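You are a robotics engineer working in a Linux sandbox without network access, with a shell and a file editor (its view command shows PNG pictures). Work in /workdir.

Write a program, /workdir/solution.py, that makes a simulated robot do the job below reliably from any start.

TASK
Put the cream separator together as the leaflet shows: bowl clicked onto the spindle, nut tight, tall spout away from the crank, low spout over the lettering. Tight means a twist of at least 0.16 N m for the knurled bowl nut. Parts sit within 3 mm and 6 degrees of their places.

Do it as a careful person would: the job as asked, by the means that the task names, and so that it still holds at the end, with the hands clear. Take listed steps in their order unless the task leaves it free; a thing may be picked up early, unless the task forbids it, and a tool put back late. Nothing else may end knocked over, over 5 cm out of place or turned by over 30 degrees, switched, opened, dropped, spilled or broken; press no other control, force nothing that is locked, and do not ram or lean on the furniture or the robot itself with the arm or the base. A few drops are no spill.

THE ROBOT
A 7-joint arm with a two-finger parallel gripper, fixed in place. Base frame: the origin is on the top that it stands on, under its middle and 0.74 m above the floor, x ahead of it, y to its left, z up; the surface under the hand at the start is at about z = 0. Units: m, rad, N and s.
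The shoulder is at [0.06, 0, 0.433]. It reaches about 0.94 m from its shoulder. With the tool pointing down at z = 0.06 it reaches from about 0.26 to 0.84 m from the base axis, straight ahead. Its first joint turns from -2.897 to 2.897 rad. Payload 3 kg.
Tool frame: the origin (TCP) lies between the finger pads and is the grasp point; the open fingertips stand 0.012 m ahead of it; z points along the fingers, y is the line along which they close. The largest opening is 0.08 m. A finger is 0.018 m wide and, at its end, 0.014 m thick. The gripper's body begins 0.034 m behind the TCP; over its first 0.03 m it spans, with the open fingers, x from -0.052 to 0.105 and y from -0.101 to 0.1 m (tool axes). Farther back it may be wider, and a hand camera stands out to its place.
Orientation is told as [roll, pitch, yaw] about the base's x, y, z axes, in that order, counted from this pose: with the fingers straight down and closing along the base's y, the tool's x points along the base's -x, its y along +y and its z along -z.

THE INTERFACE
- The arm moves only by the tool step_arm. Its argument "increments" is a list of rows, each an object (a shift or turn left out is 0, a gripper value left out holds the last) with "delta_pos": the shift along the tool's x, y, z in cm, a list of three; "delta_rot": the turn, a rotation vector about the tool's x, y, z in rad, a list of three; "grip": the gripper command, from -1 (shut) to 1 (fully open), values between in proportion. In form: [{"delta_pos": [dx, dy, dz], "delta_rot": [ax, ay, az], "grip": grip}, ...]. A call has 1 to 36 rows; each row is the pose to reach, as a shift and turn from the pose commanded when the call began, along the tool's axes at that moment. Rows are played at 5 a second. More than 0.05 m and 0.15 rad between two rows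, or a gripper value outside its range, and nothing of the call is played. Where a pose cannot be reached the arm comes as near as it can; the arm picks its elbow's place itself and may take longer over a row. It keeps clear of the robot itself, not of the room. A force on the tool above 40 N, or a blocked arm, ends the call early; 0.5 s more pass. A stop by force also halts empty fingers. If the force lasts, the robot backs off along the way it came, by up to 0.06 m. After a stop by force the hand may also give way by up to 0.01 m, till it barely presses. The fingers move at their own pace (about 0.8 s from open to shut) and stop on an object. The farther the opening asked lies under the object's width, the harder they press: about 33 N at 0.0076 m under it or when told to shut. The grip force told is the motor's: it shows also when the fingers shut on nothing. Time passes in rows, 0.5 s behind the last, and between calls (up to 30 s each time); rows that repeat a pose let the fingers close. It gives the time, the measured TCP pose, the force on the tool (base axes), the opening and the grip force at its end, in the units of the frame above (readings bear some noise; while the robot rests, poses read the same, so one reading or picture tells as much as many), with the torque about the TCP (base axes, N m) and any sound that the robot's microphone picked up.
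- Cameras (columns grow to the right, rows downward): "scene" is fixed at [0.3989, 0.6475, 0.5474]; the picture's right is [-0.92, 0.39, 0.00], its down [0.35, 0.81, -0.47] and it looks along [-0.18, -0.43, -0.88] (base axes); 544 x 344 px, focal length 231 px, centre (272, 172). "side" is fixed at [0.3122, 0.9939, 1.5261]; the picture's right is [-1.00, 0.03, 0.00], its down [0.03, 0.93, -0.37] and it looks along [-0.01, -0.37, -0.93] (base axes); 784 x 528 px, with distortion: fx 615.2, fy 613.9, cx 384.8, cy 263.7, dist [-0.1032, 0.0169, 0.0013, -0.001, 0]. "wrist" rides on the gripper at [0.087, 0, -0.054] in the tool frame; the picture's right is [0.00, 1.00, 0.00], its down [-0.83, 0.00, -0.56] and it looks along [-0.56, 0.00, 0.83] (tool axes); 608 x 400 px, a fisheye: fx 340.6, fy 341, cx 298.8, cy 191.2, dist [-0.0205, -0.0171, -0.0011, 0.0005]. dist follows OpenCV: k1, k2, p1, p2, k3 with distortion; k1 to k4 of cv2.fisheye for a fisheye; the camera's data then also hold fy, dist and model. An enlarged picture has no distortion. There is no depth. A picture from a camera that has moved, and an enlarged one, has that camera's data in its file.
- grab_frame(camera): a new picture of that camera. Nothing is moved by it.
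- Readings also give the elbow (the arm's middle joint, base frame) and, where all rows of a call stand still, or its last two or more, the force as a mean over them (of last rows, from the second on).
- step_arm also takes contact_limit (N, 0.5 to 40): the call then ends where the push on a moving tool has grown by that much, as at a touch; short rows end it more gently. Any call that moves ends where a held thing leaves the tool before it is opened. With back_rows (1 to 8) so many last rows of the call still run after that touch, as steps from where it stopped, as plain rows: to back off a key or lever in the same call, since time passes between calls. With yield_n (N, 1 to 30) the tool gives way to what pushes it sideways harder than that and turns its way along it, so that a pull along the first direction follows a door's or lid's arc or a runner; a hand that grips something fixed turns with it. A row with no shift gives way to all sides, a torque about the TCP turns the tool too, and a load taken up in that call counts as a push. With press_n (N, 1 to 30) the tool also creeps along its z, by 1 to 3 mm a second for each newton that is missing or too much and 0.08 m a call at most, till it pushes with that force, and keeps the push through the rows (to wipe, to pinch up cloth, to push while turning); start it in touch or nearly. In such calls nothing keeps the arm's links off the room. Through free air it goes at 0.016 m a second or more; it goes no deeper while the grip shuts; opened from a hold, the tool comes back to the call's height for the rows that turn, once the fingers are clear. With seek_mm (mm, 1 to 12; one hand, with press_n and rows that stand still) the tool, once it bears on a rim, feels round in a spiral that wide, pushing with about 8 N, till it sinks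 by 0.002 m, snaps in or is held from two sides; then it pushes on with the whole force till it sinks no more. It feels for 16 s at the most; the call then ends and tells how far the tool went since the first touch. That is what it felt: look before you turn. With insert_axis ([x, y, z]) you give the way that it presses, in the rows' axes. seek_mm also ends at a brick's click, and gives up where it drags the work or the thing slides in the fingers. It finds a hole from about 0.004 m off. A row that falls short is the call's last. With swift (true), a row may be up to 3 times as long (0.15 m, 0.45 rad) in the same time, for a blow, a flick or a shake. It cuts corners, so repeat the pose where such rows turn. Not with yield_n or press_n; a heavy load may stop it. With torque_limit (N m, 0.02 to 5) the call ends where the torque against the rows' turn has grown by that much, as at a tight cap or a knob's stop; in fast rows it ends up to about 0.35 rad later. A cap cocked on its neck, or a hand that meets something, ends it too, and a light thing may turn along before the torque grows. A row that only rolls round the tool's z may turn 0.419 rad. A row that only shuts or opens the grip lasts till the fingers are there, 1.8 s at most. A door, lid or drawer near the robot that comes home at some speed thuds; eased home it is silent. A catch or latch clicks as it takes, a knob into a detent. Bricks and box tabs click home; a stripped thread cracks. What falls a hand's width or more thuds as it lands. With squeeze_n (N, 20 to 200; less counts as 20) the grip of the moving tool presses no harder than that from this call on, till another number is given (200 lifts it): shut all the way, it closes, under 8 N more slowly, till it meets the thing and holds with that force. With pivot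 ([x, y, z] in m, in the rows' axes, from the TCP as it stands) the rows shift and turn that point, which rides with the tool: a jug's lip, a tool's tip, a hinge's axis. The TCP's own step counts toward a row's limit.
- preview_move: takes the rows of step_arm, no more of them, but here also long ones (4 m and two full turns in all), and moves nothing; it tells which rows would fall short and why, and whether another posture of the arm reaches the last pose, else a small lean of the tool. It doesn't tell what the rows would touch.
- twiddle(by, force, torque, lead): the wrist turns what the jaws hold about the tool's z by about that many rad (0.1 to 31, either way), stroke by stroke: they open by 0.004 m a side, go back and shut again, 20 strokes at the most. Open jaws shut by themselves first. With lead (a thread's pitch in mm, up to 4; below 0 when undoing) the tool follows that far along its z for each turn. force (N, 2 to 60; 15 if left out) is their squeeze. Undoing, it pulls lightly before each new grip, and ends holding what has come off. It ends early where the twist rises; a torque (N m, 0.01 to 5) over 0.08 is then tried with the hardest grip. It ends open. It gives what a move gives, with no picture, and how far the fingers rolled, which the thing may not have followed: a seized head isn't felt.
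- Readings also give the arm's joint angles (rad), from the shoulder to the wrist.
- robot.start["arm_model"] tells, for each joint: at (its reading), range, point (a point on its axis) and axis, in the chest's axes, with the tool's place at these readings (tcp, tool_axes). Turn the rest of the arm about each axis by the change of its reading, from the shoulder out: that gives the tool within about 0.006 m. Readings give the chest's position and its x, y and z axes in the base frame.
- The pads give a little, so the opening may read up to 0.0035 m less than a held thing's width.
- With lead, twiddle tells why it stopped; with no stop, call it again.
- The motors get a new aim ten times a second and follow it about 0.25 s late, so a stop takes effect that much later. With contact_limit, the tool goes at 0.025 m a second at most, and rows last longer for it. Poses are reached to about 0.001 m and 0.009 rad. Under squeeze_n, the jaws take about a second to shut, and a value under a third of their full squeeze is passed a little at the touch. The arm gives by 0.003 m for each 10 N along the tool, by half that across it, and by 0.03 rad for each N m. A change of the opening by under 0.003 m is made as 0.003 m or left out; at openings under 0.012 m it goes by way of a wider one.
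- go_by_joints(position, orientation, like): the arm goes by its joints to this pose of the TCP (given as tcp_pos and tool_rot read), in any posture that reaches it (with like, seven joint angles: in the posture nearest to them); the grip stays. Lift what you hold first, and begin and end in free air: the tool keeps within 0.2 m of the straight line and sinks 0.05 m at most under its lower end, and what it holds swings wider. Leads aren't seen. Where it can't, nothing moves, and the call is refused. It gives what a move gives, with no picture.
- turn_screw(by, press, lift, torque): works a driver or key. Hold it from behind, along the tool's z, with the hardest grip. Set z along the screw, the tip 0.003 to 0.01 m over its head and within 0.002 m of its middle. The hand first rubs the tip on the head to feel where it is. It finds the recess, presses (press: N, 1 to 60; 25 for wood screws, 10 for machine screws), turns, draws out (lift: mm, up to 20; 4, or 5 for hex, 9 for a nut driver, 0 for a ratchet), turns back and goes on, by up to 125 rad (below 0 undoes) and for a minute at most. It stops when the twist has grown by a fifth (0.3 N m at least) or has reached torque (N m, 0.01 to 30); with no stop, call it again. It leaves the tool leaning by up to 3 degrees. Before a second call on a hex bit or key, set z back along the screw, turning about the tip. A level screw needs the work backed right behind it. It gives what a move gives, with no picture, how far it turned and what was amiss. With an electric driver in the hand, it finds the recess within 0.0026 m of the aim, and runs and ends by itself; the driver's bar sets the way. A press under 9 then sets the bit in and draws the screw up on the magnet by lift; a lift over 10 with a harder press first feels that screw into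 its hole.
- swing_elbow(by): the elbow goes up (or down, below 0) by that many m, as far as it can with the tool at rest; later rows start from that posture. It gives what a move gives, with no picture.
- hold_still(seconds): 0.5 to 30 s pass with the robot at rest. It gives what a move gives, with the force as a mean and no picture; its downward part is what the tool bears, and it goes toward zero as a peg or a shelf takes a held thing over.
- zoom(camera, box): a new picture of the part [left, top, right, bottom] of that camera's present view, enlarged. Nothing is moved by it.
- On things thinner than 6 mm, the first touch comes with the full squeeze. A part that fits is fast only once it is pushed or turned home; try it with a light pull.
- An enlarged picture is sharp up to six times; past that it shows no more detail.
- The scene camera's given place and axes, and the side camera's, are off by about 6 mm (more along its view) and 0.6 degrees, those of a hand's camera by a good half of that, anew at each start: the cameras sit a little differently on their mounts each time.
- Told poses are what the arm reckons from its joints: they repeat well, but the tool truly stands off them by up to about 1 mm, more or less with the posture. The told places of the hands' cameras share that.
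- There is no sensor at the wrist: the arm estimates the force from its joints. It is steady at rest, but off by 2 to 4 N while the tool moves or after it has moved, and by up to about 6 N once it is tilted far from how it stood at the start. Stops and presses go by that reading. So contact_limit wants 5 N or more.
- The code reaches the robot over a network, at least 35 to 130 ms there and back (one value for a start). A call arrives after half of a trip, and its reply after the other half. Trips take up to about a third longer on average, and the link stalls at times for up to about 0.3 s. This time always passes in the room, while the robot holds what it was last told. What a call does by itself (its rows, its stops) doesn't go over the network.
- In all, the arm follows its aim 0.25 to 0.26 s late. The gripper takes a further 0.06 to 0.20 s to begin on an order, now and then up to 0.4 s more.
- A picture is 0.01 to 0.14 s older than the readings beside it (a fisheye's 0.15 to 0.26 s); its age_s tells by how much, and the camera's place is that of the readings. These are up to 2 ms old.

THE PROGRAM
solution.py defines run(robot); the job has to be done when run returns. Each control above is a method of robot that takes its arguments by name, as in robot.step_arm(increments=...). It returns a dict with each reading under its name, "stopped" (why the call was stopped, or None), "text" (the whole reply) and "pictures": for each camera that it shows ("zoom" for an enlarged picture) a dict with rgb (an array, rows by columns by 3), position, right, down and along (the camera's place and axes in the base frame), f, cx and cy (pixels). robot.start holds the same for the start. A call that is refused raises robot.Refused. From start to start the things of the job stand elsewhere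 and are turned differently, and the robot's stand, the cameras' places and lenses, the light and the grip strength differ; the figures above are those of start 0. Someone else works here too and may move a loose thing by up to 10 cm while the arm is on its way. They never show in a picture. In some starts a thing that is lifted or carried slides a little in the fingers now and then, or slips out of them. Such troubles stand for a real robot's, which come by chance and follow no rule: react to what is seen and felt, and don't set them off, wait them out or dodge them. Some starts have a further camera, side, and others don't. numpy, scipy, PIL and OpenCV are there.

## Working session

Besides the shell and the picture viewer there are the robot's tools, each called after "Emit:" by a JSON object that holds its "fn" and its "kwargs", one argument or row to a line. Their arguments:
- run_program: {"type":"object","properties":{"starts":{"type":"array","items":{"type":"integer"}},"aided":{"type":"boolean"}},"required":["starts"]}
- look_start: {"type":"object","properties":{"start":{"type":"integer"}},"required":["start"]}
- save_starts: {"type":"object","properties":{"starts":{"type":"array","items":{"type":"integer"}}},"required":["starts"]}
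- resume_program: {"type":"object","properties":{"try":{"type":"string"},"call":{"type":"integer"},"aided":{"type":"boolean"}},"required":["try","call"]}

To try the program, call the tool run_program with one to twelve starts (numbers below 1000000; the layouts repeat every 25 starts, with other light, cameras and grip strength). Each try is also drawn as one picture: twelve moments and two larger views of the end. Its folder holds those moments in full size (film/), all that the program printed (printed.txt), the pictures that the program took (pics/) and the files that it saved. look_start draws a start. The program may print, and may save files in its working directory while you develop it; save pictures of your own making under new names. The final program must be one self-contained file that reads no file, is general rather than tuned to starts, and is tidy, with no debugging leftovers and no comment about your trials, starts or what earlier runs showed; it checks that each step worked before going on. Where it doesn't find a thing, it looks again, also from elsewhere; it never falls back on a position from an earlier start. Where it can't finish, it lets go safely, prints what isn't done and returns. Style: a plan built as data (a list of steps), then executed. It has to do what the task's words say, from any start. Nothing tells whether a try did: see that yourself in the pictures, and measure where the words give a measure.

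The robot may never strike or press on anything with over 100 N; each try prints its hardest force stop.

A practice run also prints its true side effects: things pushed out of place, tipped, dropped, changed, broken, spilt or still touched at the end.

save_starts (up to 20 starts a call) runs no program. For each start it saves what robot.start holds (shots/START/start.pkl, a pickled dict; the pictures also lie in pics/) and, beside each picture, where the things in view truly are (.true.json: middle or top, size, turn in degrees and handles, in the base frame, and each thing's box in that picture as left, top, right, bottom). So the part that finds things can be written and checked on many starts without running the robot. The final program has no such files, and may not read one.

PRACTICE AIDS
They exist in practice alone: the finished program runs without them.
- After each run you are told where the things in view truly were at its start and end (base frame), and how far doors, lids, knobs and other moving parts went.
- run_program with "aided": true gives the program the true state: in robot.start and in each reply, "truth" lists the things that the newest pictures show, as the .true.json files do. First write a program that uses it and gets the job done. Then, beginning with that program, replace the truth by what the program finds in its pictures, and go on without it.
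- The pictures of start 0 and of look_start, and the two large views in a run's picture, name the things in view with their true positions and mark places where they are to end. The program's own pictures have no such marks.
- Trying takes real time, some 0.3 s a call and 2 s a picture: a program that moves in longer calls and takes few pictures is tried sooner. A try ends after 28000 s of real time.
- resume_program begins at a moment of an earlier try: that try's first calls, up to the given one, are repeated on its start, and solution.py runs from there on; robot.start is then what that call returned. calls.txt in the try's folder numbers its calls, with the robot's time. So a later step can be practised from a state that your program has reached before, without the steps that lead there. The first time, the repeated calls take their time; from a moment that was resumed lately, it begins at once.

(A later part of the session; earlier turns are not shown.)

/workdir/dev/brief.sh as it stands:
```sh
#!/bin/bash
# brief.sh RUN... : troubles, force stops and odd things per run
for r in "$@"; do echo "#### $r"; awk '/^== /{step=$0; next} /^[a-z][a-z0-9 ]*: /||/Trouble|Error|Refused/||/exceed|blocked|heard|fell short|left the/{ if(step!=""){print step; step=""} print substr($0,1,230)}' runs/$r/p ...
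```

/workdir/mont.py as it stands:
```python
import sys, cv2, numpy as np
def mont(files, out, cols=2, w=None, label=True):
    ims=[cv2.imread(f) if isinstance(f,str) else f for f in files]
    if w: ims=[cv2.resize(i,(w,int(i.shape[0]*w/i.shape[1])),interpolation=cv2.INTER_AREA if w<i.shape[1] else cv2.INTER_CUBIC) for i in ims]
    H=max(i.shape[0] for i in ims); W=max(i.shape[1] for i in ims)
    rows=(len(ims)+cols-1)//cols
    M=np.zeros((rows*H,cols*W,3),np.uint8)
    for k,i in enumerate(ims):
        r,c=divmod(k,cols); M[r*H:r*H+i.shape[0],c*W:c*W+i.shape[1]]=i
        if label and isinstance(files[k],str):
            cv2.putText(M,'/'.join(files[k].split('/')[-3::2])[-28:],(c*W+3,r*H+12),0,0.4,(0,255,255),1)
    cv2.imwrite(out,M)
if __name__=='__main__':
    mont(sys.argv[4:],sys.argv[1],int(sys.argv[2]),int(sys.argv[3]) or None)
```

Emit:
{"fn": "run_program", "kwargs": {
  "starts": [0,1,3,8,9,14,16,17],
  "aided": true
}}

```text
start 0: the program ran to its end; ended at 1173 s after 625 calls; force stops 0; side effects: none; picture: runs/022_start0/film.png
truly, at the start (base frame, m): copper distributor middle [0.72, 0.14, 0.012], turned 160.0 degrees; skimming disc middle [0.516, 0.311, 0.022], turned 135.0 degrees; skimming disc middle [0.369, 0.536, 0.021], turned -28.0 degrees; skimming disc middle [0.476, 0.429, 0.021], turned 114.0 degrees; skimming disc middle [0.226, 0.502, 0.022], turned 130.0 degrees; skimming disc middle [0.294, 0.591, 0.022], turned 112.0 degrees; skimming disc middle [0.199, 0.682, 0.022], turned 107.0 degrees; brass top disc middle [0.58, 0.247, 0.023], turned 135.0 degrees; bowl hood middle [0.315, 0.194, 0.064], turned 135.0 degrees; tall milk spout middle [0.446, 0.011, 0.054], turned -58.0 degrees; low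 cream spout middle [0.511, 0.173, 0.031], turned -45.0 degrees; float chamber middle [0.117, 0.548, 0.03], turned 135.0 degrees; copper float middle [0.01, 0.707, 0.023], turned 82.0 degrees; milk tank middle [-0.035, 0.58, 0.044], turned 135.0 degrees; tank stopper middle [0.069, 0.378, 0.017], turned -46.0 degrees; bowl bottom middle [0.375, 0.308, 0.04], turned 149.0 degrees
truly, at the end (base frame, m): copper distributor middle [0.251, 0.364, 0.124], turned -144.0 degrees; skimming disc middle [0.251, 0.364, 0.144], turned 171.0 degrees; skimming disc middle [0.251, 0.364, 0.184], turned -27.0 degrees; skimming disc middle [0.251, 0.365, 0.174], turned 144.0 degrees; skimming disc middle [0.251, 0.364, 0.154], turned 101.0 degrees; skimming disc middle [0.251, 0.364, 0.164], turned 121.0 degrees; skimming disc middle [0.251, 0.364, 0.134], turned 103.0 degrees; brass top disc middle [0.251, 0.364, 0.194], turned 66.0 degrees; bowl hood middle [0.251, 0.364, 0.166], turned 180.0 degrees; tall milk spout middle [0.271, 0.343, 0.172], turned -47.0 degrees; low cream spout middle [0.272, 0.385, 0.229], turned 46.0 degrees; float chamber middle [0.251, 0.364, 0.262], turned 115.0 degrees; copper float middle [0.251, 0.363, 0.265], turned -102.0 degrees; milk tank middle [0.251, 0.364, 0.307], turned 93.0 degrees; tank stopper middle [0.251, 0.364, 0.324], turned 4.0 degrees; bowl bottom middle [0.251, 0.364, 0.169], turned -80.0 degrees
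353.6] e[0.1 0.0 0.0]r0 j0.12,-0.44 F[-0.5 -2.3 1.4] g28.6/0 
    #621 step4  t1169.0 p[5.6 -3.4 409.0] e[0.4 0.0 0.4]r1 j0.13,-0.44 F[0.0 -1.2 0.6] g28.6/0 
    #622 step1  t1170.7 p[5.6 -3.4 408.7] e[0.4 0.0 0.1]r0 j0.13,-0.44 F[0.1 -1.1 0.6] g70.2/0 
  seat STOPPER [-0.4 0.8 274.6] tilt 0.3 yaw 153 s0.81 err [-0.7 -0.5 0.4] true tilt 0 off [0.1 0.4 0.9]
The separator is together.
    #625 step3  t1173.3 p[6.2 -3.5 490.5] e[-0.0 0.5 0.4]r3 j0.15,-0.46 F[-2.2 -2.2 1.1] g70.2/0 
--------------------------------------------------------------------------------------------------------------------------------------------------------------------------------------------------------------------------------------------------------------------------------------------------------------------------------------------------------------------------------------------------------------------------------------------------------------------------------------------------------------------------------------------------------------------------------------------------------------------------------------------------------------------------------------------------------------------------------------------------------------------------------------------------------------------------------------------------------------------------------------------------------------------------------------------------------------------------------------------------------------------------------------------------------------------------------------------------------------------------------------------------------------------------------------------------------------------------------------------------------------------------------------------------------------------------------------------------------------------------------------------------------------------------------------------------------------------------------------------------------------------------------------------------------------------------------------------------------------------------------------------------------------------------------------------------------------------------------------------------------------------------------------------------------------------------------------------------------------------------------------------------------------------------------------------------------------------------------------------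------------------------------------------------------------------------------------done real 3019s

start 1: the program ran to its end; ended at 1117 s after 572 calls; force stops 3, the hardest at 40 N; side effects: none; picture: runs/022_start1/film.png
truly, at the start (base frame, m): copper distributor middle [0.544, -0.058, 0.018], turned -113.0 degrees; skimming disc middle [0.481, 0.205, 0.022], turned 135.0 degrees; skimming disc middle [0.4, 0.27, 0.022], turned -127.0 degrees; skimming disc middle [0.368, 0.348, 0.022], turned -53.0 degrees; skimming disc middle [0.047, 0.269, 0.022], turned -111.0 degrees; skimming disc middle [0.285, 0.443, 0.022], turned 142.0 degrees; skimming disc middle [0.163, 0.523, 0.022], turned 135.0 degrees; brass top disc middle [0.544, 0.142, 0.023], turned 135.0 degrees; bowl hood middle [0.224, -0.012, 0.034], turned 138.0 degrees; tall milk spout middle [0.403, -0.126, 0.052], turned 110.0 degrees; low cream spout middle [0.476, 0.067, 0.031], turned -45.0 degrees; float chamber middle [0.1, 0.378, 0.03], turned 137.0 degrees; copper float middle [0.011, 0.711, 0.013], turned 119.0 degrees; milk tank middle [-0.071, 0.474, 0.044], turned 135.0 degrees; tank stopper middle [-0.013, 0.319, 0.018], turned 48.0 degrees; bowl bottom middle [0.361, 0.17, 0.073], turned 135.0 degrees
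truly, at the end (base frame, m): copper distributor middle [0.216, 0.258, 0.124], turned -114.0 degrees; skimming disc middle [0.216, 0.258, 0.164], turned 171.0 degrees; skimming disc middle [0.216, 0.258, 0.174], turned -54.0 degrees; skimming disc middle [0.216, 0.258, 0.134], turned -10.0 degrees; skimming disc middle [0.216, 0.258, 0.184], turned 99.0 degrees; skimming disc middle [0.216, 0.258, 0.154], turned 128.0 degrees; skimming disc middle [0.216, 0.258, 0.144], turned 95.0 degrees; brass top disc middle [0.216, 0.258, 0.194], turned 72.0 degrees; bowl hood middle [0.216, 0.258, 0.166], turned 8.0 degrees; tall milk spout middle [0.237, 0.239, 0.172], turned -43.0 degrees; low cream spout middle [0.236, 0.28, 0.229], turned 46.0 degrees; float chamber middle [0.215, 0.259, 0.262], turned 87.0 degrees; copper float middle [0.216, 0.259, 0.265], turned 59.0 degrees; milk tank middle [0.216, 0.259, 0.307], turned 94.0 degrees; tank stopper middle [0.216, 0.259, 0.324], turned -157.0 degrees; bowl bottom middle [0.216, 0.258, 0.169], turned 159.0 degrees
-0.1 0.0 -0.1]r0 j0.09,0.99 F[3.3 -2.1 3.5] g30.7/0 
    #568 step4  t1113.7 p[-6.4 -1.3 407.6] e[0.1 -0.5 -0.1]r0 j0.06,0.93 F[1.3 -3.4 -0.3] g30.7/0 
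    #569 step1  t1114.8 p[-6.4 -1.4 407.5] e[0.2 -0.5 -0.2]r0 j0.06,0.93 F[1.3 -3.5 -0.2] g69.6/0 
  seat STOPPER [-0.1 -0.1 274.1] tilt 0.1 yaw -35 s0.69 err [-0.1 -1.4 -0.1] true tilt 0 off [-0.3 0.6 0.4]
The separator is together.
    #572 step3  t1117.3 p[-6.6 -1.2 491.0] e[0.2 -0.7 0.7]r2 j0.02,0.86 F[0.2 -2.0 -2.2] g69.6/0 
--------------------------------------------------------------------------------------------------------------------------------------------------------------------------------------------------------------------------------------------------------------------------------------------------------------------------------------------------------------------------------------------------------------------------------------------------------------------------------------------------------------------------------------------------------------------------------------------------------------------------------------------------------------------------------------------------------------------------------------------------------------------------------------------------------------------------------------------------------------------------------------------------------------------------------------------------------------------------------------------------------------------------------------------------------------------------------------------------------------------------------------------------------------------------------------------------------------------------------------------------------------------------------------------------------------------------------------------------------------------------------------------------------------------------------------------------------------------------------------------------------------------------------------------------------------------------------------------------------------------------------------------------------------------------------------------------------------------------------------------------------------------------------------------------------------------------------------------------------------------------------------------------------------------------------------------------------------------------------------------------------------------------------------------------------------------------------done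 real 3074s

start 3: the program ran to its end; ended at 611 s after 384 calls; force stops 1, the hardest at 40 N; side effects: none; picture: runs/022_start3/film.png
truly, at the start (base frame, m): copper distributor middle [0.537, -0.342, 0.012], turned 144.0 degrees; skimming disc middle [0.585, -0.095, 0.022], turned 90.0 degrees; skimming disc middle [0.572, -0.003, 0.022], turned 162.0 degrees; skimming disc middle [0.619, 0.086, 0.022], turned -18.0 degrees; skimming disc middle [0.598, 0.208, 0.022], turned 58.0 degrees; skimming disc middle [0.621, 0.336, 0.022], turned 167.0 degrees; skimming disc middle [0.478, 0.25, 0.022], turned -84.0 degrees; brass top disc middle [0.585, -0.185, 0.023], turned 90.0 degrees; bowl hood middle [0.319, -0.02, 0.064], turned 85.0 degrees; tall milk spout middle [0.257, -0.198, 0.047], turned 135.0 degrees; low cream spout middle [0.484, -0.19, 0.031], turned -90.0 degrees; float chamber middle [0.47, 0.355, 0.03], turned 90.0 degrees; copper float middle [0.577, 0.615, 0.013], turned 120.0 degrees; milk tank middle [0.385, 0.485, 0.044], turned 90.0 degrees; tank stopper middle [0.286, 0.274, 0.04], turned 97.0 degrees; bowl bottom middle [0.478, 0.015, 0.033], turned 25.0 degrees
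truly, at the end (base frame, m): copper distributor middle [0.435, 0.13, 0.124], turned -130.0 degrees; skimming disc middle [0.435, 0.13, 0.174], turned 128.0 degrees; skimming disc middle [0.435, 0.13, 0.164], turned 168.0 degrees; skimming disc middle [0.435, 0.13, 0.134], turned -6.0 degrees; skimming disc middle [0.435, 0.13, 0.154], turned 52.0 degrees; skimming disc middle [0.435, 0.13, 0.144], turned 165.0 degrees; skimming disc middle [0.478, 0.25, 0.022], turned -90.0 degrees; brass top disc middle [0.585, -0.185, 0.023], turned 90.0 degrees; bowl hood middle [0.319, -0.02, 0.064], turned 85.0 degrees; tall milk spout middle [0.257, -0.198, 0.047], turned 135.0 degrees; low cream spout middle [0.455, -0.26, 0.031], turned -90.0 degrees; float chamber middle [0.47, 0.355, 0.03], turned 90.0 degrees; copper float middle [0.577, 0.615, 0.013], turned 120.0 degrees; milk tank middle [0.385, 0.485, 0.044], turned 90.0 degrees; tank stopper middle [0.286, 0.274, 0.04], turned 97.0 degrees; bowl bottom middle [0.435, 0.13, 0.169], turned -172.0 degrees
re is no way to set it down
disc 6: there is no way to set it down
disc 6: there is no way to set it down
disc 6: there is no way to set it down
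disc 6: there is no way to set it down
disc 6: there is no way to set it down
disc 6: there is no way to set it down
disc 6: there is no way to set it down
Stopped: the disc 6 would not go on. Not done: disc 6, top disc, hood, nut, tall spout, low spout, float chamber, float, tank, stopper.
On withdrawing: there is no way to set it down
--------------------------------------------------------------------------------------------------------------------------------------------------------------------------------------------------------------------------------------------------------------------------------------------------------------------------------------------------------------------------------------------------------------------------------------------------------------------------------------------------------------------------------------------------------------------------------------------------------------------------------------------------------------------------------------------------------------------------------------------------------------------------------------------------------------------------------------------------------------------------------------------------------------------------------------------------------------------------------------------------------------------------------------------------------------------------------------------------------------------------------------------------------------------------------------------------------------------------------------------------------------------------------------------------------------------------------------------------------------------------------------------------------------------------------------------------------------------------------------------------------------------------------------------------------------------------------------------------------------------------------------------------------------------------------------------------------------------------------------------------------------------------------------------------------------------------------------------------------------------------------------------------------------------------------------------------------------------------------------------------------------------------------------------------------------------------------done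 real 1536s

start 8: the program ran to its end; ended at 1549 s after 759 calls; force stops 0; side effects: none; picture: runs/022_start8/film.png
truly, at the start (base frame, m): copper distributor middle [0.62, 0.124, 0.022], turned -88.0 degrees; skimming disc middle [0.445, 0.241, 0.022], turned 135.0 degrees; skimming disc middle [0.415, 0.315, 0.022], turned 36.0 degrees; skimming disc middle [0.318, 0.368, 0.022], turned 135.0 degrees; skimming disc middle [0.272, 0.438, 0.022], turned 10.0 degrees; skimming disc middle [0.21, 0.504, 0.022], turned 74.0 degrees; skimming disc middle [0.136, 0.578, 0.022], turned -65.0 degrees; brass top disc middle [0.509, 0.177, 0.023], turned 135.0 degrees; bowl hood middle [0.244, 0.104, 0.064], turned 160.0 degrees; tall milk spout middle [0.376, -0.102, 0.052], turned -27.0 degrees; low cream spout middle [0.441, 0.102, 0.031], turned -45.0 degrees; float chamber middle [0.055, 0.388, 0.03], turned 121.0 degrees; copper float middle [0.001, 0.731, 0.023], turned 130.0 degrees; milk tank middle [-0.043, 0.521, 0.044], turned 4.0 degrees; tank stopper middle [-0.12, 0.336, 0.009], turned 18.0 degrees; bowl bottom middle [0.306, 0.18, 0.033], turned -77.0 degrees
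truly, at the end (base frame, m): copper distributor middle [0.18, 0.294, 0.124], turned -53.0 degrees; skimming disc middle [0.18, 0.294, 0.154], turned 172.0 degrees; skimming disc middle [0.18, 0.293, 0.174], turned 53.0 degrees; skimming disc middle [0.18, 0.293, 0.164], turned -175.0 degrees; skimming disc middle [0.18, 0.293, 0.134], turned 22.0 degrees; skimming disc middle [0.18, 0.293, 0.184], turned 53.0 degrees; skimming disc middle [0.18, 0.293, 0.144], turned -151.0 degrees; brass top disc middle [0.18, 0.293, 0.194], turned -84.0 degrees; bowl hood middle [0.18, 0.293, 0.166], turned 98.0 degrees; tall milk spout middle [0.202, 0.275, 0.172], turned -40.0 degrees; low cream spout middle [0.441, 0.102, 0.031], turned -45.0 degrees; float chamber middle [0.137, 0.506, 0.03], turned 98.0 degrees; copper float middle [0.001, 0.731, 0.023], turned 130.0 degrees; milk tank middle [-0.008, 0.598, 0.044], turned 4.0 degrees; tank stopper middle [-0.12, 0.336, 0.009], turned 18.0 degrees; bowl bottom middle [0.18, 0.293, 0.169], turned -75.0 degrees
-48.7 -0.3] tilt 0.2 yaw 180 s0.84 err [-0.7 0.3 -0.8] true tilt 0
     CHAMBER [180.0 -120.1 0.4] tilt 0.1 yaw 156 s0.00 err [1.4 -0.5 -0.0] true tilt 0
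     TANK [347.8 -81.6 0.0] tilt 0.0 yaw -139 s0.82 err [0.6 -1.1 -0.1] true tilt 0
tall spout: it is not to be seen
Stopped: the tall spout would not go on. Not done: tall spout, low spout, float chamber, float, tank, stopper.
    #759 step3  t1548.8 p[-458.9 -80.8 491.0] e[-1.3 2.6 2.0]r9 j-0.56,0.04 F[-2.2 0.6 -1.7] g80.1/0 
--------------------------------------------------------------------------------------------------------------------------------------------------------------------------------------------------------------------------------------------------------------------------------------------------------------------------------------------------------------------------------------------------------------------------------------------------------------------------------------------------------------------------------------------------------------------------------------------------------------------------------------------------------------------------------------------------------------------------------------------------------------------------------------------------------------------------------------------------------------------------------------------------------------------------------------------------------------------------------------------------------------------------------------------------------------------------------------------------------------------------------------------------------------------------------------------------------------------------------------------------------------------------------------------------------------------------------------------------------------------------------------------------------------------------------------------------------------------------------------------------------------------------------------------------------------------------------------------------------------------------------------------------------------------------------------------------------------------------------------------------------------------------------------------------------------------------------------------------------------------------------------------------------------------------------------------------------------------------------------------------------------------------------------------------------------------------------done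 real 3288s

start 9: the program ran to its end; ended at 475 s after 292 calls; force stops 0; side effects: cs disc2 is still touched; picture: runs/022_start9/film.png
truly, at the start (base frame, m): copper distributor middle [0.569, -0.23, 0.022], turned -166.0 degrees; skimming disc middle [0.535, -0.045, 0.022], turned 90.0 degrees; skimming disc middle [0.535, 0.045, 0.022], turned 90.0 degrees; skimming disc middle [0.267, 0.128, 0.022], turned 96.0 degrees; skimming disc middle [0.574, 0.219, 0.022], turned 74.0 degrees; skimming disc middle [0.57, 0.328, 0.022], turned 96.0 degrees; skimming disc middle [0.578, 0.418, 0.022], turned -149.0 degrees; brass top disc middle [0.535, -0.135, 0.023], turned 90.0 degrees; bowl hood middle [0.262, 0.007, 0.064], turned -24.0 degrees; tall milk spout middle [0.267, -0.218, 0.055], turned 18.0 degrees; low cream spout middle [0.434, -0.139, 0.031], turned -90.0 degrees; float chamber middle [0.407, 0.376, 0.03], turned -17.0 degrees; copper float middle [0.485, 0.66, 0.013], turned 65.0 degrees; milk tank middle [0.381, 0.535, 0.044], turned 90.0 degrees; tank stopper middle [0.243, 0.309, 0.013], turned 27.0 degrees; bowl bottom middle [0.38, 0.008, 0.033], turned -156.0 degrees
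truly, at the end (base frame, m): copper distributor middle [0.385, 0.18, 0.124], turned -109.0 degrees; skimming disc middle [0.385, 0.18, 0.144], turned 122.0 degrees; skimming disc middle [0.385, 0.18, 0.134], turned 48.0 degrees; skimming disc middle [0.269, 0.128, 0.272], turned 95.0 degrees; skimming disc middle [0.385, 0.18, 0.154], turned 81.0 degrees; skimming disc middle [0.385, 0.18, 0.174], turned 90.0 degrees; skimming disc middle [0.385, 0.18, 0.164], turned -144.0 degrees; brass top disc middle [0.535, -0.135, 0.023], turned 90.0 degrees; bowl hood middle [0.262, 0.007, 0.064], turned -24.0 degrees; tall milk spout middle [0.267, -0.219, 0.055], turned 18.0 degrees; low cream spout middle [0.428, -0.209, 0.031], turned -84.0 degrees; float chamber middle [0.407, 0.376, 0.03], turned -17.0 degrees; copper float middle [0.485, 0.66, 0.013], turned 65.0 degrees; milk tank middle [0.381, 0.535, 0.044], turned 90.0 degrees; tank stopper middle [0.243, 0.309, 0.013], turned 26.0 degrees; bowl bottom middle [0.385, 0.18, 0.169], turned -125.0 degrees
disc 6: no clear way for the hand
disc 6: no clear way for the hand
disc 6: no clear way for the hand
disc 6: no clear way for the hand
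disc 6: no clear way for the hand
disc 6: no clear way for the hand
disc 6: no clear way for the hand
disc 6: no clear way for the hand
disc 6: no clear way for the hand
Stopped: the disc 6 would not go on. Not done: disc 6, top disc, hood, nut, tall spout, low spout, float chamber, float, tank, stopper.
On withdrawing: no clear way for the hand
--------------------------------------------------------------------------------------------------------------------------------------------------------------------------------------------------------------------------------------------------------------------------------------------------------------------------------------------------------------------------------------------------------------------------------------------------------------------------------------------------------------------------------------------------------------------------------------------------------------------------------------------------------------------------------------------------------------------------------------------------------------------------------------------------------------------------------------------------------------------------------------------------------------------------------------------------------------------------------------------------------------------------------------------------------------------------------------------------------------------------------------------------------------------------------------------------------------------------------------------------------------------------------------------------------------------------------------------------------------------------------------------------------------------------------------------------------------------------------------------------------------------------------------------------------------------------------------------------------------------------------------------------------------------------------------------------------------------------------------------------------------------------------------------------------------------------------------------------------------------------------------------------------------------------------------------------------------------------------------------------------------------------------------------------------------------------------done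 real 1148s

start 14: the program ran to its end; ended at 465 s after 308 calls; force stops 0; side effects: cs hood is still touched; picture: runs/022_start14/film.png
truly, at the start (base frame, m): copper distributor middle [0.668, 0.05, 0.012], turned 156.0 degrees; skimming disc middle [0.551, 0.276, 0.022], turned 135.0 degrees; skimming disc middle [0.488, 0.34, 0.022], turned 135.0 degrees; skimming disc middle [0.449, 0.418, 0.022], turned -43.0 degrees; skimming disc middle [0.361, 0.467, 0.022], turned 135.0 degrees; skimming disc middle [0.336, 0.541, 0.022], turned -136.0 degrees; skimming disc middle [0.223, 0.58, 0.022], turned -122.0 degrees; brass top disc middle [0.615, 0.212, 0.023], turned 135.0 degrees; bowl hood middle [0.285, 0.119, 0.061], turned -102.0 degrees; tall milk spout middle [0.463, -0.005, 0.054], turned -24.0 degrees; low cream spout middle [0.547, 0.138, 0.031], turned -45.0 degrees; float chamber middle [0.151, 0.502, 0.03], turned 140.0 degrees; copper float middle [0.069, 0.779, 0.013], turned -84.0 degrees; milk tank middle [0.0, 0.544, 0.044], turned 135.0 degrees; tank stopper middle [0.042, 0.425, 0.018], turned 161.0 degrees; bowl bottom middle [0.431, 0.24, 0.073], turned 135.0 degrees
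truly, at the end (base frame, m): copper distributor middle [0.286, 0.329, 0.124], turned -141.0 degrees; skimming disc middle [0.286, 0.329, 0.144], turned 171.0 degrees; skimming disc middle [0.287, 0.329, 0.174], turned -163.0 degrees; skimming disc middle [0.286, 0.329, 0.134], turned -54.0 degrees; skimming disc middle [0.286, 0.329, 0.164], turned 129.0 degrees; skimming disc middle [0.286, 0.328, 0.184], turned -142.0 degrees; skimming disc middle [0.286, 0.329, 0.154], turned -156.0 degrees; brass top disc middle [0.286, 0.329, 0.194], turned 157.0 degrees; bowl hood middle [0.375, 0.378, 0.372], turned -12.0 degrees; tall milk spout middle [0.463, -0.005, 0.054], turned -24.0 degrees; low cream spout middle [0.547, 0.138, 0.031], turned -45.0 degrees; float chamber middle [0.151, 0.502, 0.03], turned 140.0 degrees; copper float middle [0.069, 0.779, 0.013], turned -84.0 degrees; milk tank middle [0.0, 0.544, 0.044], turned 135.0 degrees; tank stopper middle [0.04, 0.425, 0.018], turned 161.0 degrees; bowl bottom middle [0.286, 0.329, 0.169], turned 141.0 degrees
 hand
hood: no clear way for the hand
hood: no clear way for the hand
hood: no clear way for the hand
hood: no clear way for the hand
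hood: no clear way for the hand
hood: no clear way for the hand
hood: no clear way for the hand
hood: no clear way for the hand
hood: no clear way for the hand
hood: no clear way for the hand
Stopped: the hood would not go on. Not done: hood, nut, tall spout, low spout, float chamber, float, tank, stopper.
On withdrawing: no clear way for the hand
--------------------------------------------------------------------------------------------------------------------------------------------------------------------------------------------------------------------------------------------------------------------------------------------------------------------------------------------------------------------------------------------------------------------------------------------------------------------------------------------------------------------------------------------------------------------------------------------------------------------------------------------------------------------------------------------------------------------------------------------------------------------------------------------------------------------------------------------------------------------------------------------------------------------------------------------------------------------------------------------------------------------------------------------------------------------------------------------------------------------------------------------------------------------------------------------------------------------------------------------------------------------------------------------------------------------------------------------------------------------------------------------------------------------------------------------------------------------------------------------------------------------------------------------------------------------------------------------------------------------------------------------------------------------------------------------------------------------------------------------------------------------------------------------------------------------------------------------------------------------------------------------------------------------------------------------------------------------------------------------------------------------------------------------------------------------------------done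 real 1103s

start 16: the program ran to its end; ended at 1280 s after 644 calls; force stops 0; side effects: none; picture: runs/022_start16/film.png
truly, at the start (base frame, m): copper distributor middle [0.693, 0.113, 0.012], turned 4.0 degrees; skimming disc middle [0.516, 0.311, 0.022], turned 135.0 degrees; skimming disc middle [0.452, 0.375, 0.022], turned 135.0 degrees; skimming disc middle [0.389, 0.438, 0.022], turned 135.0 degrees; skimming disc middle [0.325, 0.502, 0.022], turned 135.0 degrees; skimming disc middle [0.262, 0.566, 0.022], turned 135.0 degrees; skimming disc middle [0.228, 0.676, 0.021], turned -48.0 degrees; brass top disc middle [0.58, 0.248, 0.023], turned 135.0 degrees; bowl hood middle [0.298, 0.146, 0.064], turned 33.0 degrees; tall milk spout middle [0.427, 0.019, 0.054], turned 119.0 degrees; low cream spout middle [0.511, 0.173, 0.031], turned -45.0 degrees; float chamber middle [0.171, 0.498, 0.03], turned -110.0 degrees; copper float middle [0.004, 0.782, 0.013], turned -42.0 degrees; milk tank middle [-0.035, 0.58, 0.044], turned 135.0 degrees; tank stopper middle [0.045, 0.413, 0.018], turned 93.0 degrees; bowl bottom middle [0.395, 0.337, 0.033], turned 71.0 degrees
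truly, at the end (base frame, m): copper distributor middle [0.251, 0.365, 0.124], turned 61.0 degrees; skimming disc middle [0.251, 0.364, 0.134], turned 172.0 degrees; skimming disc middle [0.251, 0.365, 0.174], turned 173.0 degrees; skimming disc middle [0.251, 0.365, 0.184], turned 145.0 degrees; skimming disc middle [0.251, 0.364, 0.144], turned 145.0 degrees; skimming disc middle [0.251, 0.364, 0.154], turned 145.0 degrees; skimming disc middle [0.251, 0.365, 0.164], turned -52.0 degrees; brass top disc middle [0.251, 0.365, 0.194], turned 122.0 degrees; bowl hood middle [0.251, 0.364, 0.166], turned -68.0 degrees; tall milk spout middle [0.273, 0.344, 0.172], turned -45.0 degrees; low cream spout middle [0.273, 0.386, 0.229], turned 44.0 degrees; float chamber middle [0.253, 0.365, 0.262], turned 48.0 degrees; copper float middle [0.254, 0.364, 0.265], turned -110.0 degrees; milk tank middle [0.254, 0.365, 0.307], turned 82.0 degrees; tank stopper middle [0.254, 0.365, 0.324], turned -154.0 degrees; bowl bottom middle [0.251, 0.364, 0.169], turned -63.0 degrees
 0.0 -0.1]r2 j-0.48,1.55 F[-1.9 -1.0 -0.8] g28.5/0 
    #640 step4  t1276.5 p[-8.5 0.4 408.3] e[-0.2 -0.3 0.0]r3 j-0.39,1.35 F[-2.5 0.2 -3.4] g28.5/0 
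    #641 step1  t1277.7 p[-8.5 0.4 408.3] e[-0.2 -0.3 0.0]r2 j-0.39,1.35 F[-2.6 0.2 -3.4] g70.3/0 
  seat STOPPER [-2.9 -2.2 274.1] tilt 0.1 yaw -22 s0.73 err [0.3 -2.0 -0.3] true tilt 0 off [-1.3 0.4 0.4]
The separator is together.
    #644 step3  t1280.1 p[-8.6 0.5 490.5] e[-0.2 -0.4 0.0]r4 j-0.28,1.11 F[-1.7 -0.6 -1.2] g70.3/0 
--------------------------------------------------------------------------------------------------------------------------------------------------------------------------------------------------------------------------------------------------------------------------------------------------------------------------------------------------------------------------------------------------------------------------------------------------------------------------------------------------------------------------------------------------------------------------------------------------------------------------------------------------------------------------------------------------------------------------------------------------------------------------------------------------------------------------------------------------------------------------------------------------------------------------------------------------------------------------------------------------------------------------------------------------------------------------------------------------------------------------------------------------------------------------------------------------------------------------------------------------------------------------------------------------------------------------------------------------------------------------------------------------------------------------------------------------------------------------------------------------------------------------------------------------------------------------------------------------------------------------------------------------------------------------------------------------------------------------------------------------------------------------------------------------------------------------------------------------------------------------------------------------------------------------------------------------------------------------------------------------------------------------------------------------------------------------------done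 real 3035s

start 17: the program ran to its end; ended at 331 s after 217 calls; force stops 0; side effects: none; picture: runs/022_start17/film.png
truly, at the start (base frame, m): copper distributor middle [0.449, -0.344, 0.012], turned -107.0 degrees; skimming disc middle [0.585, -0.095, 0.022], turned 90.0 degrees; skimming disc middle [0.618, -0.001, 0.022], turned -89.0 degrees; skimming disc middle [0.328, 0.262, 0.022], turned 0.0 degrees; skimming disc middle [0.615, 0.172, 0.022], turned 122.0 degrees; skimming disc middle [0.605, 0.297, 0.022], turned 61.0 degrees; skimming disc middle [0.605, 0.389, 0.022], turned -109.0 degrees; brass top disc middle [0.585, -0.185, 0.023], turned 90.0 degrees; bowl hood middle [0.307, -0.055, 0.064], turned -23.0 degrees; tall milk spout middle [0.256, -0.2, 0.046], turned 148.0 degrees; low cream spout middle [0.484, -0.19, 0.031], turned -90.0 degrees; float chamber middle [0.47, 0.355, 0.03], turned 90.0 degrees; copper float middle [0.598, 0.475, 0.023], turned 116.0 degrees; milk tank middle [0.458, 0.504, 0.044], turned -79.0 degrees; tank stopper middle [0.3, 0.358, 0.014], turned 147.0 degrees; bowl bottom middle [0.489, -0.04, 0.033], turned -44.0 degrees
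truly, at the end (base frame, m): copper distributor middle [0.449, -0.344, 0.012], turned -107.0 degrees; skimming disc middle [0.585, -0.095, 0.022], turned 90.0 degrees; skimming disc middle [0.618, -0.001, 0.022], turned -89.0 degrees; skimming disc middle [0.328, 0.262, 0.022], turned 0.0 degrees; skimming disc middle [0.615, 0.172, 0.022], turned 122.0 degrees; skimming disc middle [0.605, 0.297, 0.022], turned 61.0 degrees; skimming disc middle [0.605, 0.389, 0.022], turned -109.0 degrees; brass top disc middle [0.585, -0.185, 0.023], turned 90.0 degrees; bowl hood middle [0.307, -0.055, 0.064], turned -23.0 degrees; tall milk spout middle [0.256, -0.2, 0.046], turned 148.0 degrees; low cream spout middle [0.484, -0.19, 0.031], turned -90.0 degrees; float chamber middle [0.47, 0.355, 0.03], turned 90.0 degrees; copper float middle [0.598, 0.475, 0.023], turned 116.0 degrees; milk tank middle [0.458, 0.504, 0.044], turned -79.0 degrees; tank stopper middle [0.3, 0.358, 0.014], turned 147.0 degrees; bowl bottom middle [0.489, -0.04, 0.033], turned -44.0 degrees
6.6 yaw 47 s0.65 err [-1.9 0.1 -0.2] true tilt 106 | DISC [-131.0 -182.2 0.4] tilt 1.0 yaw -90 s0.66 err [-1.3 -0.1 0.4] true tilt 0
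bowl bottom: things are not where they were
Stopped: the bowl bottom would not go on. Not done: bowl bottom, distributor, disc 1, disc 2, disc 3, disc 4, disc 5, disc 6, top disc, hood, nut, tall spout, low spout, float chamber, float, tank, stopper.
    #217 step3  t330.9 p[-130.4 -155.6 490.8] e[1.3 -0.2 0.8]r5 j-0.05,0.00 F[0.3 -0.1 0.6] g80.0/0 
--------------------------------------------------------------------------------------------------------------------------------------------------------------------------------------------------------------------------------------------------------------------------------------------------------------------------------------------------------------------------------------------------------------------------------------------------------------------------------------------------------------------------------------------------------------------------------------------------------------------------------------------------------------------------------------------------------------------------------------------------------------------------------------------------------------------------------------------------------------------------------------------------------------------------------------------------------------------------------------------------------------------------------------------------------------------------------------------------------------------------------------------------------------------------------------------------------------------------------------------------------------------------------------------------------------------------------------------------------------------------------------------------------------------------------------------------------------------------------------------------------------------------------------------------------------------------------------------------------------------------------------------------------------------------------------------------------------------------------------------------------------------------------------------------------------------------------------------------------------------------------------------------------------------------------------------------------------------------------------------------------------------------------------------------------------------------------done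 real 652s
```

```bash
cd /workdir
dev/brief.sh 022_start{0,1,3,8,9,14,16,17} | cut -c1-170
```

```text
#### 022_start0
== 0 bowl bottom after call 57 real 311s
    #98 step7 {'contact_limit': 22} t182.4 p[-2.2 0.4 137.2] e[0.0 0.0 0.0]r0 j0.12,1.70 F[3.1 -4.1 -7.8] g15.6/33 heard: snap stopped in row 4: touch
== 2 disc 1 after call 127 real 605s
    #135 step4  t244.8 p[261.3 -188.2 69.6] e[0.0 0.0 0.0]r0 j0.10,-0.13 F[-0.8 -0.6 0.8] g0.0/26 stopped in row 4: the held thing left the tool
disc 1: it slipped out of the fingers
#### 022_start1
== 0 bowl bottom after call 58 real 306s
    #74 step7 {'contact_limit': 14} t131.7 p[0.4 0.2 197.8] e[0.0 0.0 0.0]r0 j0.49,-0.17 F[-3.2 -3.6 -3.4] g15.7/43 heard: snap stopped in row 3: touch
== 12 low spout after call 389 real 2523s
low spout: the fingers did not close on it as they should
low spout: it does not sit right
#### 022_start3
== 0 bowl bottom after call 57 real 297s
      2 bowl bottom: things are not where they were
    #197 step7 {'contact_limit': 22} t332.9 p[-0.6 1.3 157.0] e[0.0 0.0 0.0]r0 j0.35,2.07 F[-4.3 -2.2 2.4] g15.6/29 heard: snap stopped in row 4: touch
== 7 disc 6 after call 347 real 1454s
disc 6: it will not stay still in the fingers
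disc 6: there is no room for the forearm
     15 disc 6: there is no way to set it down
#### 022_start8
== 0 bowl bottom after call 58 real 294s
bowl bottom: a pose is out of the arm's reach
bowl bottom: no clear way for the hand
      2 bowl bottom: there is no room for the forearm
      2 bowl bottom: no clear way for the hand
bowl bottom: the arm falls short of a pose
    #167 step7 {'contact_limit': 14} t471.2 p[-1.0 0.5 137.9] e[0.0 0.0 0.0]r0 j-0.13,1.81 F[-1.4 -2.4 -9.5] g15.6/34 heard: snap stopped in row 3: touch
== 9 hood after call 358 real 1643s
hood: it does not go down
== 11 tall spout after call 419 real 2642s
tall spout: it does not sit right
tall spout: there was no room for the hand round it
     13 tall spout: it is not to be seen
#### 022_start9
== 0 bowl bottom after call 57 real 255s
    #122 step7 {'contact_limit': 14} t223.0 p[-2.2 2.1 157.2] e[0.0 0.0 0.0]r0 j-0.18,2.29 F[-4.7 -0.9 3.9] g15.4/43 heard: snap stopped in row 3: touch
== 7 disc 6 after call 272 real 1070s
disc 6: there is no room for the forearm
disc 6: no clear way for the hand
disc 6: there is no room for the forearm
     14 disc 6: no clear way for the hand
#### 022_start14
== 0 bowl bottom after call 57 real 248s
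    #75 step7 {'contact_limit': 22} t128.2 p[-0.2 1.1 198.0] e[0.0 0.0 0.0]r0 j0.60,-0.08 F[-0.4 -4.2 0.0] g16.0/30 heard: snap stopped in row 4: touch
== 3 disc 2 after call 126 real 481s
    #138 step11  t223.4 p[-133.5 -151.0 198.2] e[0.0 0.0 0.0]r0 j0.26,-0.26 F[0.4 -1.0 -1.3] g0.0/22 stopped in row 4: the held thing left the tool
disc 2: it slipped out of the fingers
== 8 top disc after call 254 real 912s
top disc: things are not where they were
== 9 hood after call 287 real 1027s
hood: there is no room for the forearm
hood: no clear way for the hand
hood: there is no room for the forearm
     14 hood: no clear way for the hand
#### 022_start16
== 0 bowl bottom after call 57 real 296s
    #171 step7 {'contact_limit': 30} t338.4 p[-1.5 0.5 156.8] e[0.0 0.0 0.0]r0 j0.07,2.03 F[-0.6 -2.4 1.4] g15.6/37 heard: snap stopped in row 5: touch
== 9 hood after call 376 real 1516s
      8 hood: the arm falls short of a pose
hood: a pose is out of the arm's reach
#### 022_start17
== 0 bowl bottom after call 54 real 298s
     18 bowl bottom: things are not where they were
```

```bash
cd /workdir && cat > dev/step.sh <<'EOF'
#!/bin/bash
# step.sh RUN K [N] : first N lines of step K
awk -v k="$2" '/^== /{on=($2==k)} on' /workdir/runs/$1/printed.txt | sed 's/ e\[[^]]*\]r[0-9]*//; s/ true tilt/ tt/' | head -${3:-40} | cut -c1-${4:-175}
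EOF
chmod +x dev/step.sh; dev/step.sh 022_start17 0 16; dev/step.sh 022_start3 7 62
```

```text
== 0 bowl bottom after call 54 real 298s
  any_grasp (0.2s): BOWL hold z41 open 36 lean 60 tool tilt 49
    #55 step1  t101.4 p[-365.5 132.2 288.5] j-0.59,-0.13 F[1.0 0.0 2.5] g35.9/0 
    #56 step14  t104.8 p[-154.7 -38.2 122.7] j-0.22,0.35 F[1.4 -0.5 0.2] g35.9/0 
  inspect@58: DISC [-130.4 -183.1 0.6] tilt 1.0 yaw -92 s0.19 err [-0.7 0.5 0.6] tt 0 moved [0.7 0.6 0.4]
  inspect@58: DISC [-130.3 -183.4 1.2] tilt 2.9 yaw -92 s0.18 err [-0.9 0.6 1.2] tt 0 moved [0.5 0.8 1.0]
    #59 step1  t107.0 p[-155.3 -37.7 153.0] j-0.23,0.33 F[1.4 1.4 0.5] g35.9/0 
    #60 step1  t108.3 p[-155.6 -37.9 152.8] j-0.23,0.33 F[1.7 1.3 0.4] g80.0/0 
    #61 step11  t111.4 p[-130.2 -155.4 375.8] j-0.15,0.02 F[0.9 -0.4 0.1] g80.0/0 
  look_round (11.0s): DISC [-223.9 -149.5 0.0] tilt 0.0 yaw -90 s0.84 err [-1.1 0.8 -0.0] tt 0 | BOWL [-128.0 -8.9 40.8] tilt 106.6 yaw 47 s0.65 err [-1.9 0.1 -0.2] true tilt 
bowl bottom: things are not where they were
  any_grasp (0.2s): BOWL hold z41 open 36 lean 60 tool tilt 49
    #64 step1  t114.5 p[-130.3 -155.4 375.5] j-0.15,0.03 F[0.7 -0.2 0.2] g35.5/0 
    #65 step13  t117.8 p[-155.7 -38.4 121.7] j-0.21,0.35 F[1.6 -0.4 1.5] g35.5/0 
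  inspect@67: DISC [-130.8 -182.9 0.6] tilt 1.2 yaw -92 s0.18 err [-0.9 0.2 0.6] tt 0 moved [0.4 0.2 0.1]
  inspect@67: DISC [-130.7 -183.0 1.4] tilt 2.4 yaw -92 s0.18 err [-1.2 0.3 1.3] tt 0 moved [0.1 0.3 0.9]
== 7 disc 6 after call 347 real 1454s
  any_grasp (1.7s): DISC hold z29 open 42 lean 15 tool tilt 15
    #348 step1  t561.2 p[1.2 -0.9 247.8] j0.20,0.07 F[-2.7 -0.4 0.6] g41.4/0 
    #349 step10  t563.8 p[121.2 -44.0 218.1] j0.25,-0.06 F[-2.7 -1.6 0.1] g41.4/0 
    #350 step9  t566.4 p[119.8 -42.9 68.0] j0.18,-0.16 F[-2.6 -1.4 1.4] g41.4/0 
    #351 step1  t567.1 p[120.4 -43.8 69.2] j0.18,-0.16 F[-2.9 -1.8 1.0] g41.4/0 
  inspect@353: DISC [120.8 -42.2 0.5] tilt 0.1 yaw -21 s0.89 err [-0.5 0.4 0.2] tt 0 moved [-0.2 0.8 0.5]
    #354 step3  t569.7 p[122.0 -44.2 51.7] j0.17,-0.17 F[-2.7 0.1 1.6] g41.4/0 
    #355 step1 {'contact_limit': 6} t571.1 p[121.9 -43.9 29.2] j0.15,-0.18 F[-3.4 0.4 0.3] g41.4/0 
    #356 step1  t572.1 p[121.7 -44.0 30.7] j0.15,-0.18 F[-2.6 -0.6 0.2] g23.5/29 stopped in row 1: the force on the tool passed its limit at 40 N (the readings are from after 
    #357 step4  t573.6 p[121.6 -44.6 70.6] j0.18,-0.16 F[-3.2 -0.1 0.8] g24.4/0 
  in_hand@359: DISC [118.6 -40.0 44.1] tilt 2.5 yaw -24 s0.18 err [-2.2 -1.5 43.7] tt 0 moved [-1.9 -1.6 2.7]
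  in_hand@359: DISC [120.6 -41.7 0.6] tilt 0.4 yaw -27 s0.85 err [-1.0 0.3 0.2] tt 0 moved [-0.7 0.1 -40.8]
    #360 step15  t578.8 p[4.1 -1.8 314.4] j0.20,-0.21 F[-2.2 -2.3 0.3] g24.4/0 
  in_hand@362: DISC [-14.6 6.0 250.0] tilt 12.4 yaw 29 s0.15 err [-4.6 -12.6 97.3] tt 0 moved [-5.4 -14.0 5.3]
  in_hand@362: DISC [-22.0 5.8 222.1] tilt 30.5 yaw 44 s0.28 err [-4.3 -16.4 68.1] tt 0 moved [-5.1 -17.7 -23.9]
    #363 step8  t582.4 p[-21.0 3.0 364.4] j-0.09,0.30 F[-4.0 -1.4 1.9] g24.4/0 
    #364 step3  t583.5 p[-21.8 3.7 337.8] j-0.10,0.33 F[-2.7 -0.9 1.8] g24.4/0 
  in_hand@366: DISC [31.2 -5.7 255.8] tilt 16.4 yaw 32 s0.14 err [5.4 27.5 102.9] tt 0 moved [4.8 26.2 10.6]
  in_hand@366: DISC [15.2 -5.7 261.9] tilt 3.2 yaw 23 s0.14 err [6.5 15.3 109.5] tt 0 moved [5.9 14.0 17.2]
    #367 step5  t586.5 p[-26.0 4.5 338.3] j0.08,0.02 F[-3.3 0.7 1.0] g24.4/0 
  in_hand@369: DISC [-1.2 13.4 242.1] tilt 12.0 yaw 29 s0.18 err [-10.8 -0.6 89.5] tt 0 moved [-12.3 -2.0 -2.5]
  in_hand@369: DISC [2.6 19.6 243.4] tilt 13.5 yaw 29 s0.17 err [-16.6 1.5 90.7] tt 0 moved [-18.1 0.1 -1.3]
    #370 step4  t589.3 p[-30.6 9.2 364.0] j0.04,0.06 F[-2.9 -0.8 -0.9] g24.4/0 
    #371 step3  t590.5 p[-30.5 8.3 337.8] j0.04,0.07 F[-3.3 -0.7 1.1] g24.4/0 
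  in_hand@373: DISC [-3.0 2.2 242.8] tilt 5.3 yaw 26 s0.07 err [-1.1 -2.6 90.4] tt 0 moved [-2.2 -4.4 -1.3]
  in_hand@373: DISC [-4.7 25.7 233.1] tilt 16.3 yaw 32 s0.18 err [-22.1 -4.4 80.3] tt 0 moved [-23.2 -6.2 -11.4]
    #374 step5  t593.5 p[-30.4 10.5 363.6] j0.04,0.07 F[-3.1 -1.2 1.4] g24.4/0 
    #375 step2  t594.5 p[-30.3 10.9 348.2] j0.04,0.07 F[-2.5 -0.3 1.7] g24.4/0 
  in_hand@377: DISC [23.1 -1.1 253.1] tilt 9.4 yaw 35 s0.11 err [1.1 20.8 100.6] tt 0 moved [0.0 19.8 8.7]
  in_hand@377: DISC [11.7 11.5 264.8] tilt 6.4 yaw 17 s0.12 err [-10.0 10.8 112.4] tt 0 moved [-11.0 9.8 20.4]
disc 6: it will not stay still in the fingers
    #378 step16  t601.3 p[-27.2 25.3 329.2] j-0.67,-1.35 F[-3.2 -1.1 1.3] g24.4/0 
  in_hand@380: DISC [19.3 -1.8 261.2] tilt 9.2 yaw 9 s0.10 err [0.8 17.5 108.7] tt 0 moved [-0.1 15.8 16.6]
  in_hand@380: DISC [1.5 28.0 221.4] tilt 32.9 yaw -19 s0.23 err [-21.5 -1.0 67.1] tt 0 moved [-22.4 -2.7 -25.0]
    #381 step18  t607.2 p[49.3 54.6 483.9] j-0.10,-1.80 F[-3.7 -2.2 1.3] g24.4/0 
    #382 step5  t608.3 p[33.4 51.5 445.5] j0.41,-1.64 F[-2.5 -1.9 2.9] g24.4/0 out of reach, approached as far as the arm can: row 2 (row 2: the arm would meet the robot's bod
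    #383 step2  t609.3 p[33.1 50.9 490.7] j0.32,-1.46 F[-2.4 -2.0 1.4] g24.4/0 
    #384 go_b0  t610.5 p[-10.8 53.4 490.0] j0.06,-1.28 F[-2.9 -1.6 0.7] g24.4/0 
disc 6: there is no room for the forearm
disc 6: there is no way to set it down
disc 6: there is no way to set it down
disc 6: there is no way to set it down
disc 6: there is no way to set it down
disc 6: there is no way to set it down
disc 6: there is no way to set it down
disc 6: there is no way to set it down
disc 6: there is no way to set it down
disc 6: there is no way to set it down
disc 6: there is no way to set it down
disc 6: there is no way to set it down
disc 6: there is no way to set it down
disc 6: there is no way to set it down
disc 6: there is no way to set it down
disc 6: there is no way to set it down
Stopped: the disc 6 would not go on. Not done: disc 6, top disc, hood, nut, tall spout, low spout, float chamber, float, tank, stopper.
On withdrawing: there is no way to set it down
-------------------------------------------------------------------------------------------------------------------------------------------------------------------------------
```

```bash
cd /workdir && grep "#356" runs/022_start3/printed.txt | cut -c100-400; grep -h "passed its limit" runs/022_start1/printed.txt | cut -c1-330; python3 mont.py tmp/a.jpg 3 500 runs/022_start17/o058_DISC.jpg runs/022_start3/o353_DISC.jpg runs/022_start3/o359_DISC.jpg
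```

```text
topped in row 1: the force on the tool passed its limit at 40 N (the readings are from after the stop)
    #89 step1  t161.7 p[-457.4 -7.2 22.3] e[0.0 0.0 0.0]r0 j-0.10,-0.02 F[-1.3 -0.6 5.2] g24.9/43 stopped in row 1: the force on the tool passed its limit at 40 N (the readings are from after the stop)
    #159 step1  t268.0 p[83.2 -181.2 30.1] e[0.0 0.0 0.0]r0 j0.11,-0.60 F[0.8 0.3 3.5] g23.2/43 stopped in row 1: the force on the tool passed its limit at 40 N (the readings are from after the stop)
    #229 step1  t373.3 p[129.5 108.9 29.2] e[0.0 0.0 0.0]r0 j-0.10,-0.23 F[0.1 -0.3 0.8] g24.4/43 stopped in row 1: the force on the tool passed its limit at 40 N (the readings are from after the stop)
```

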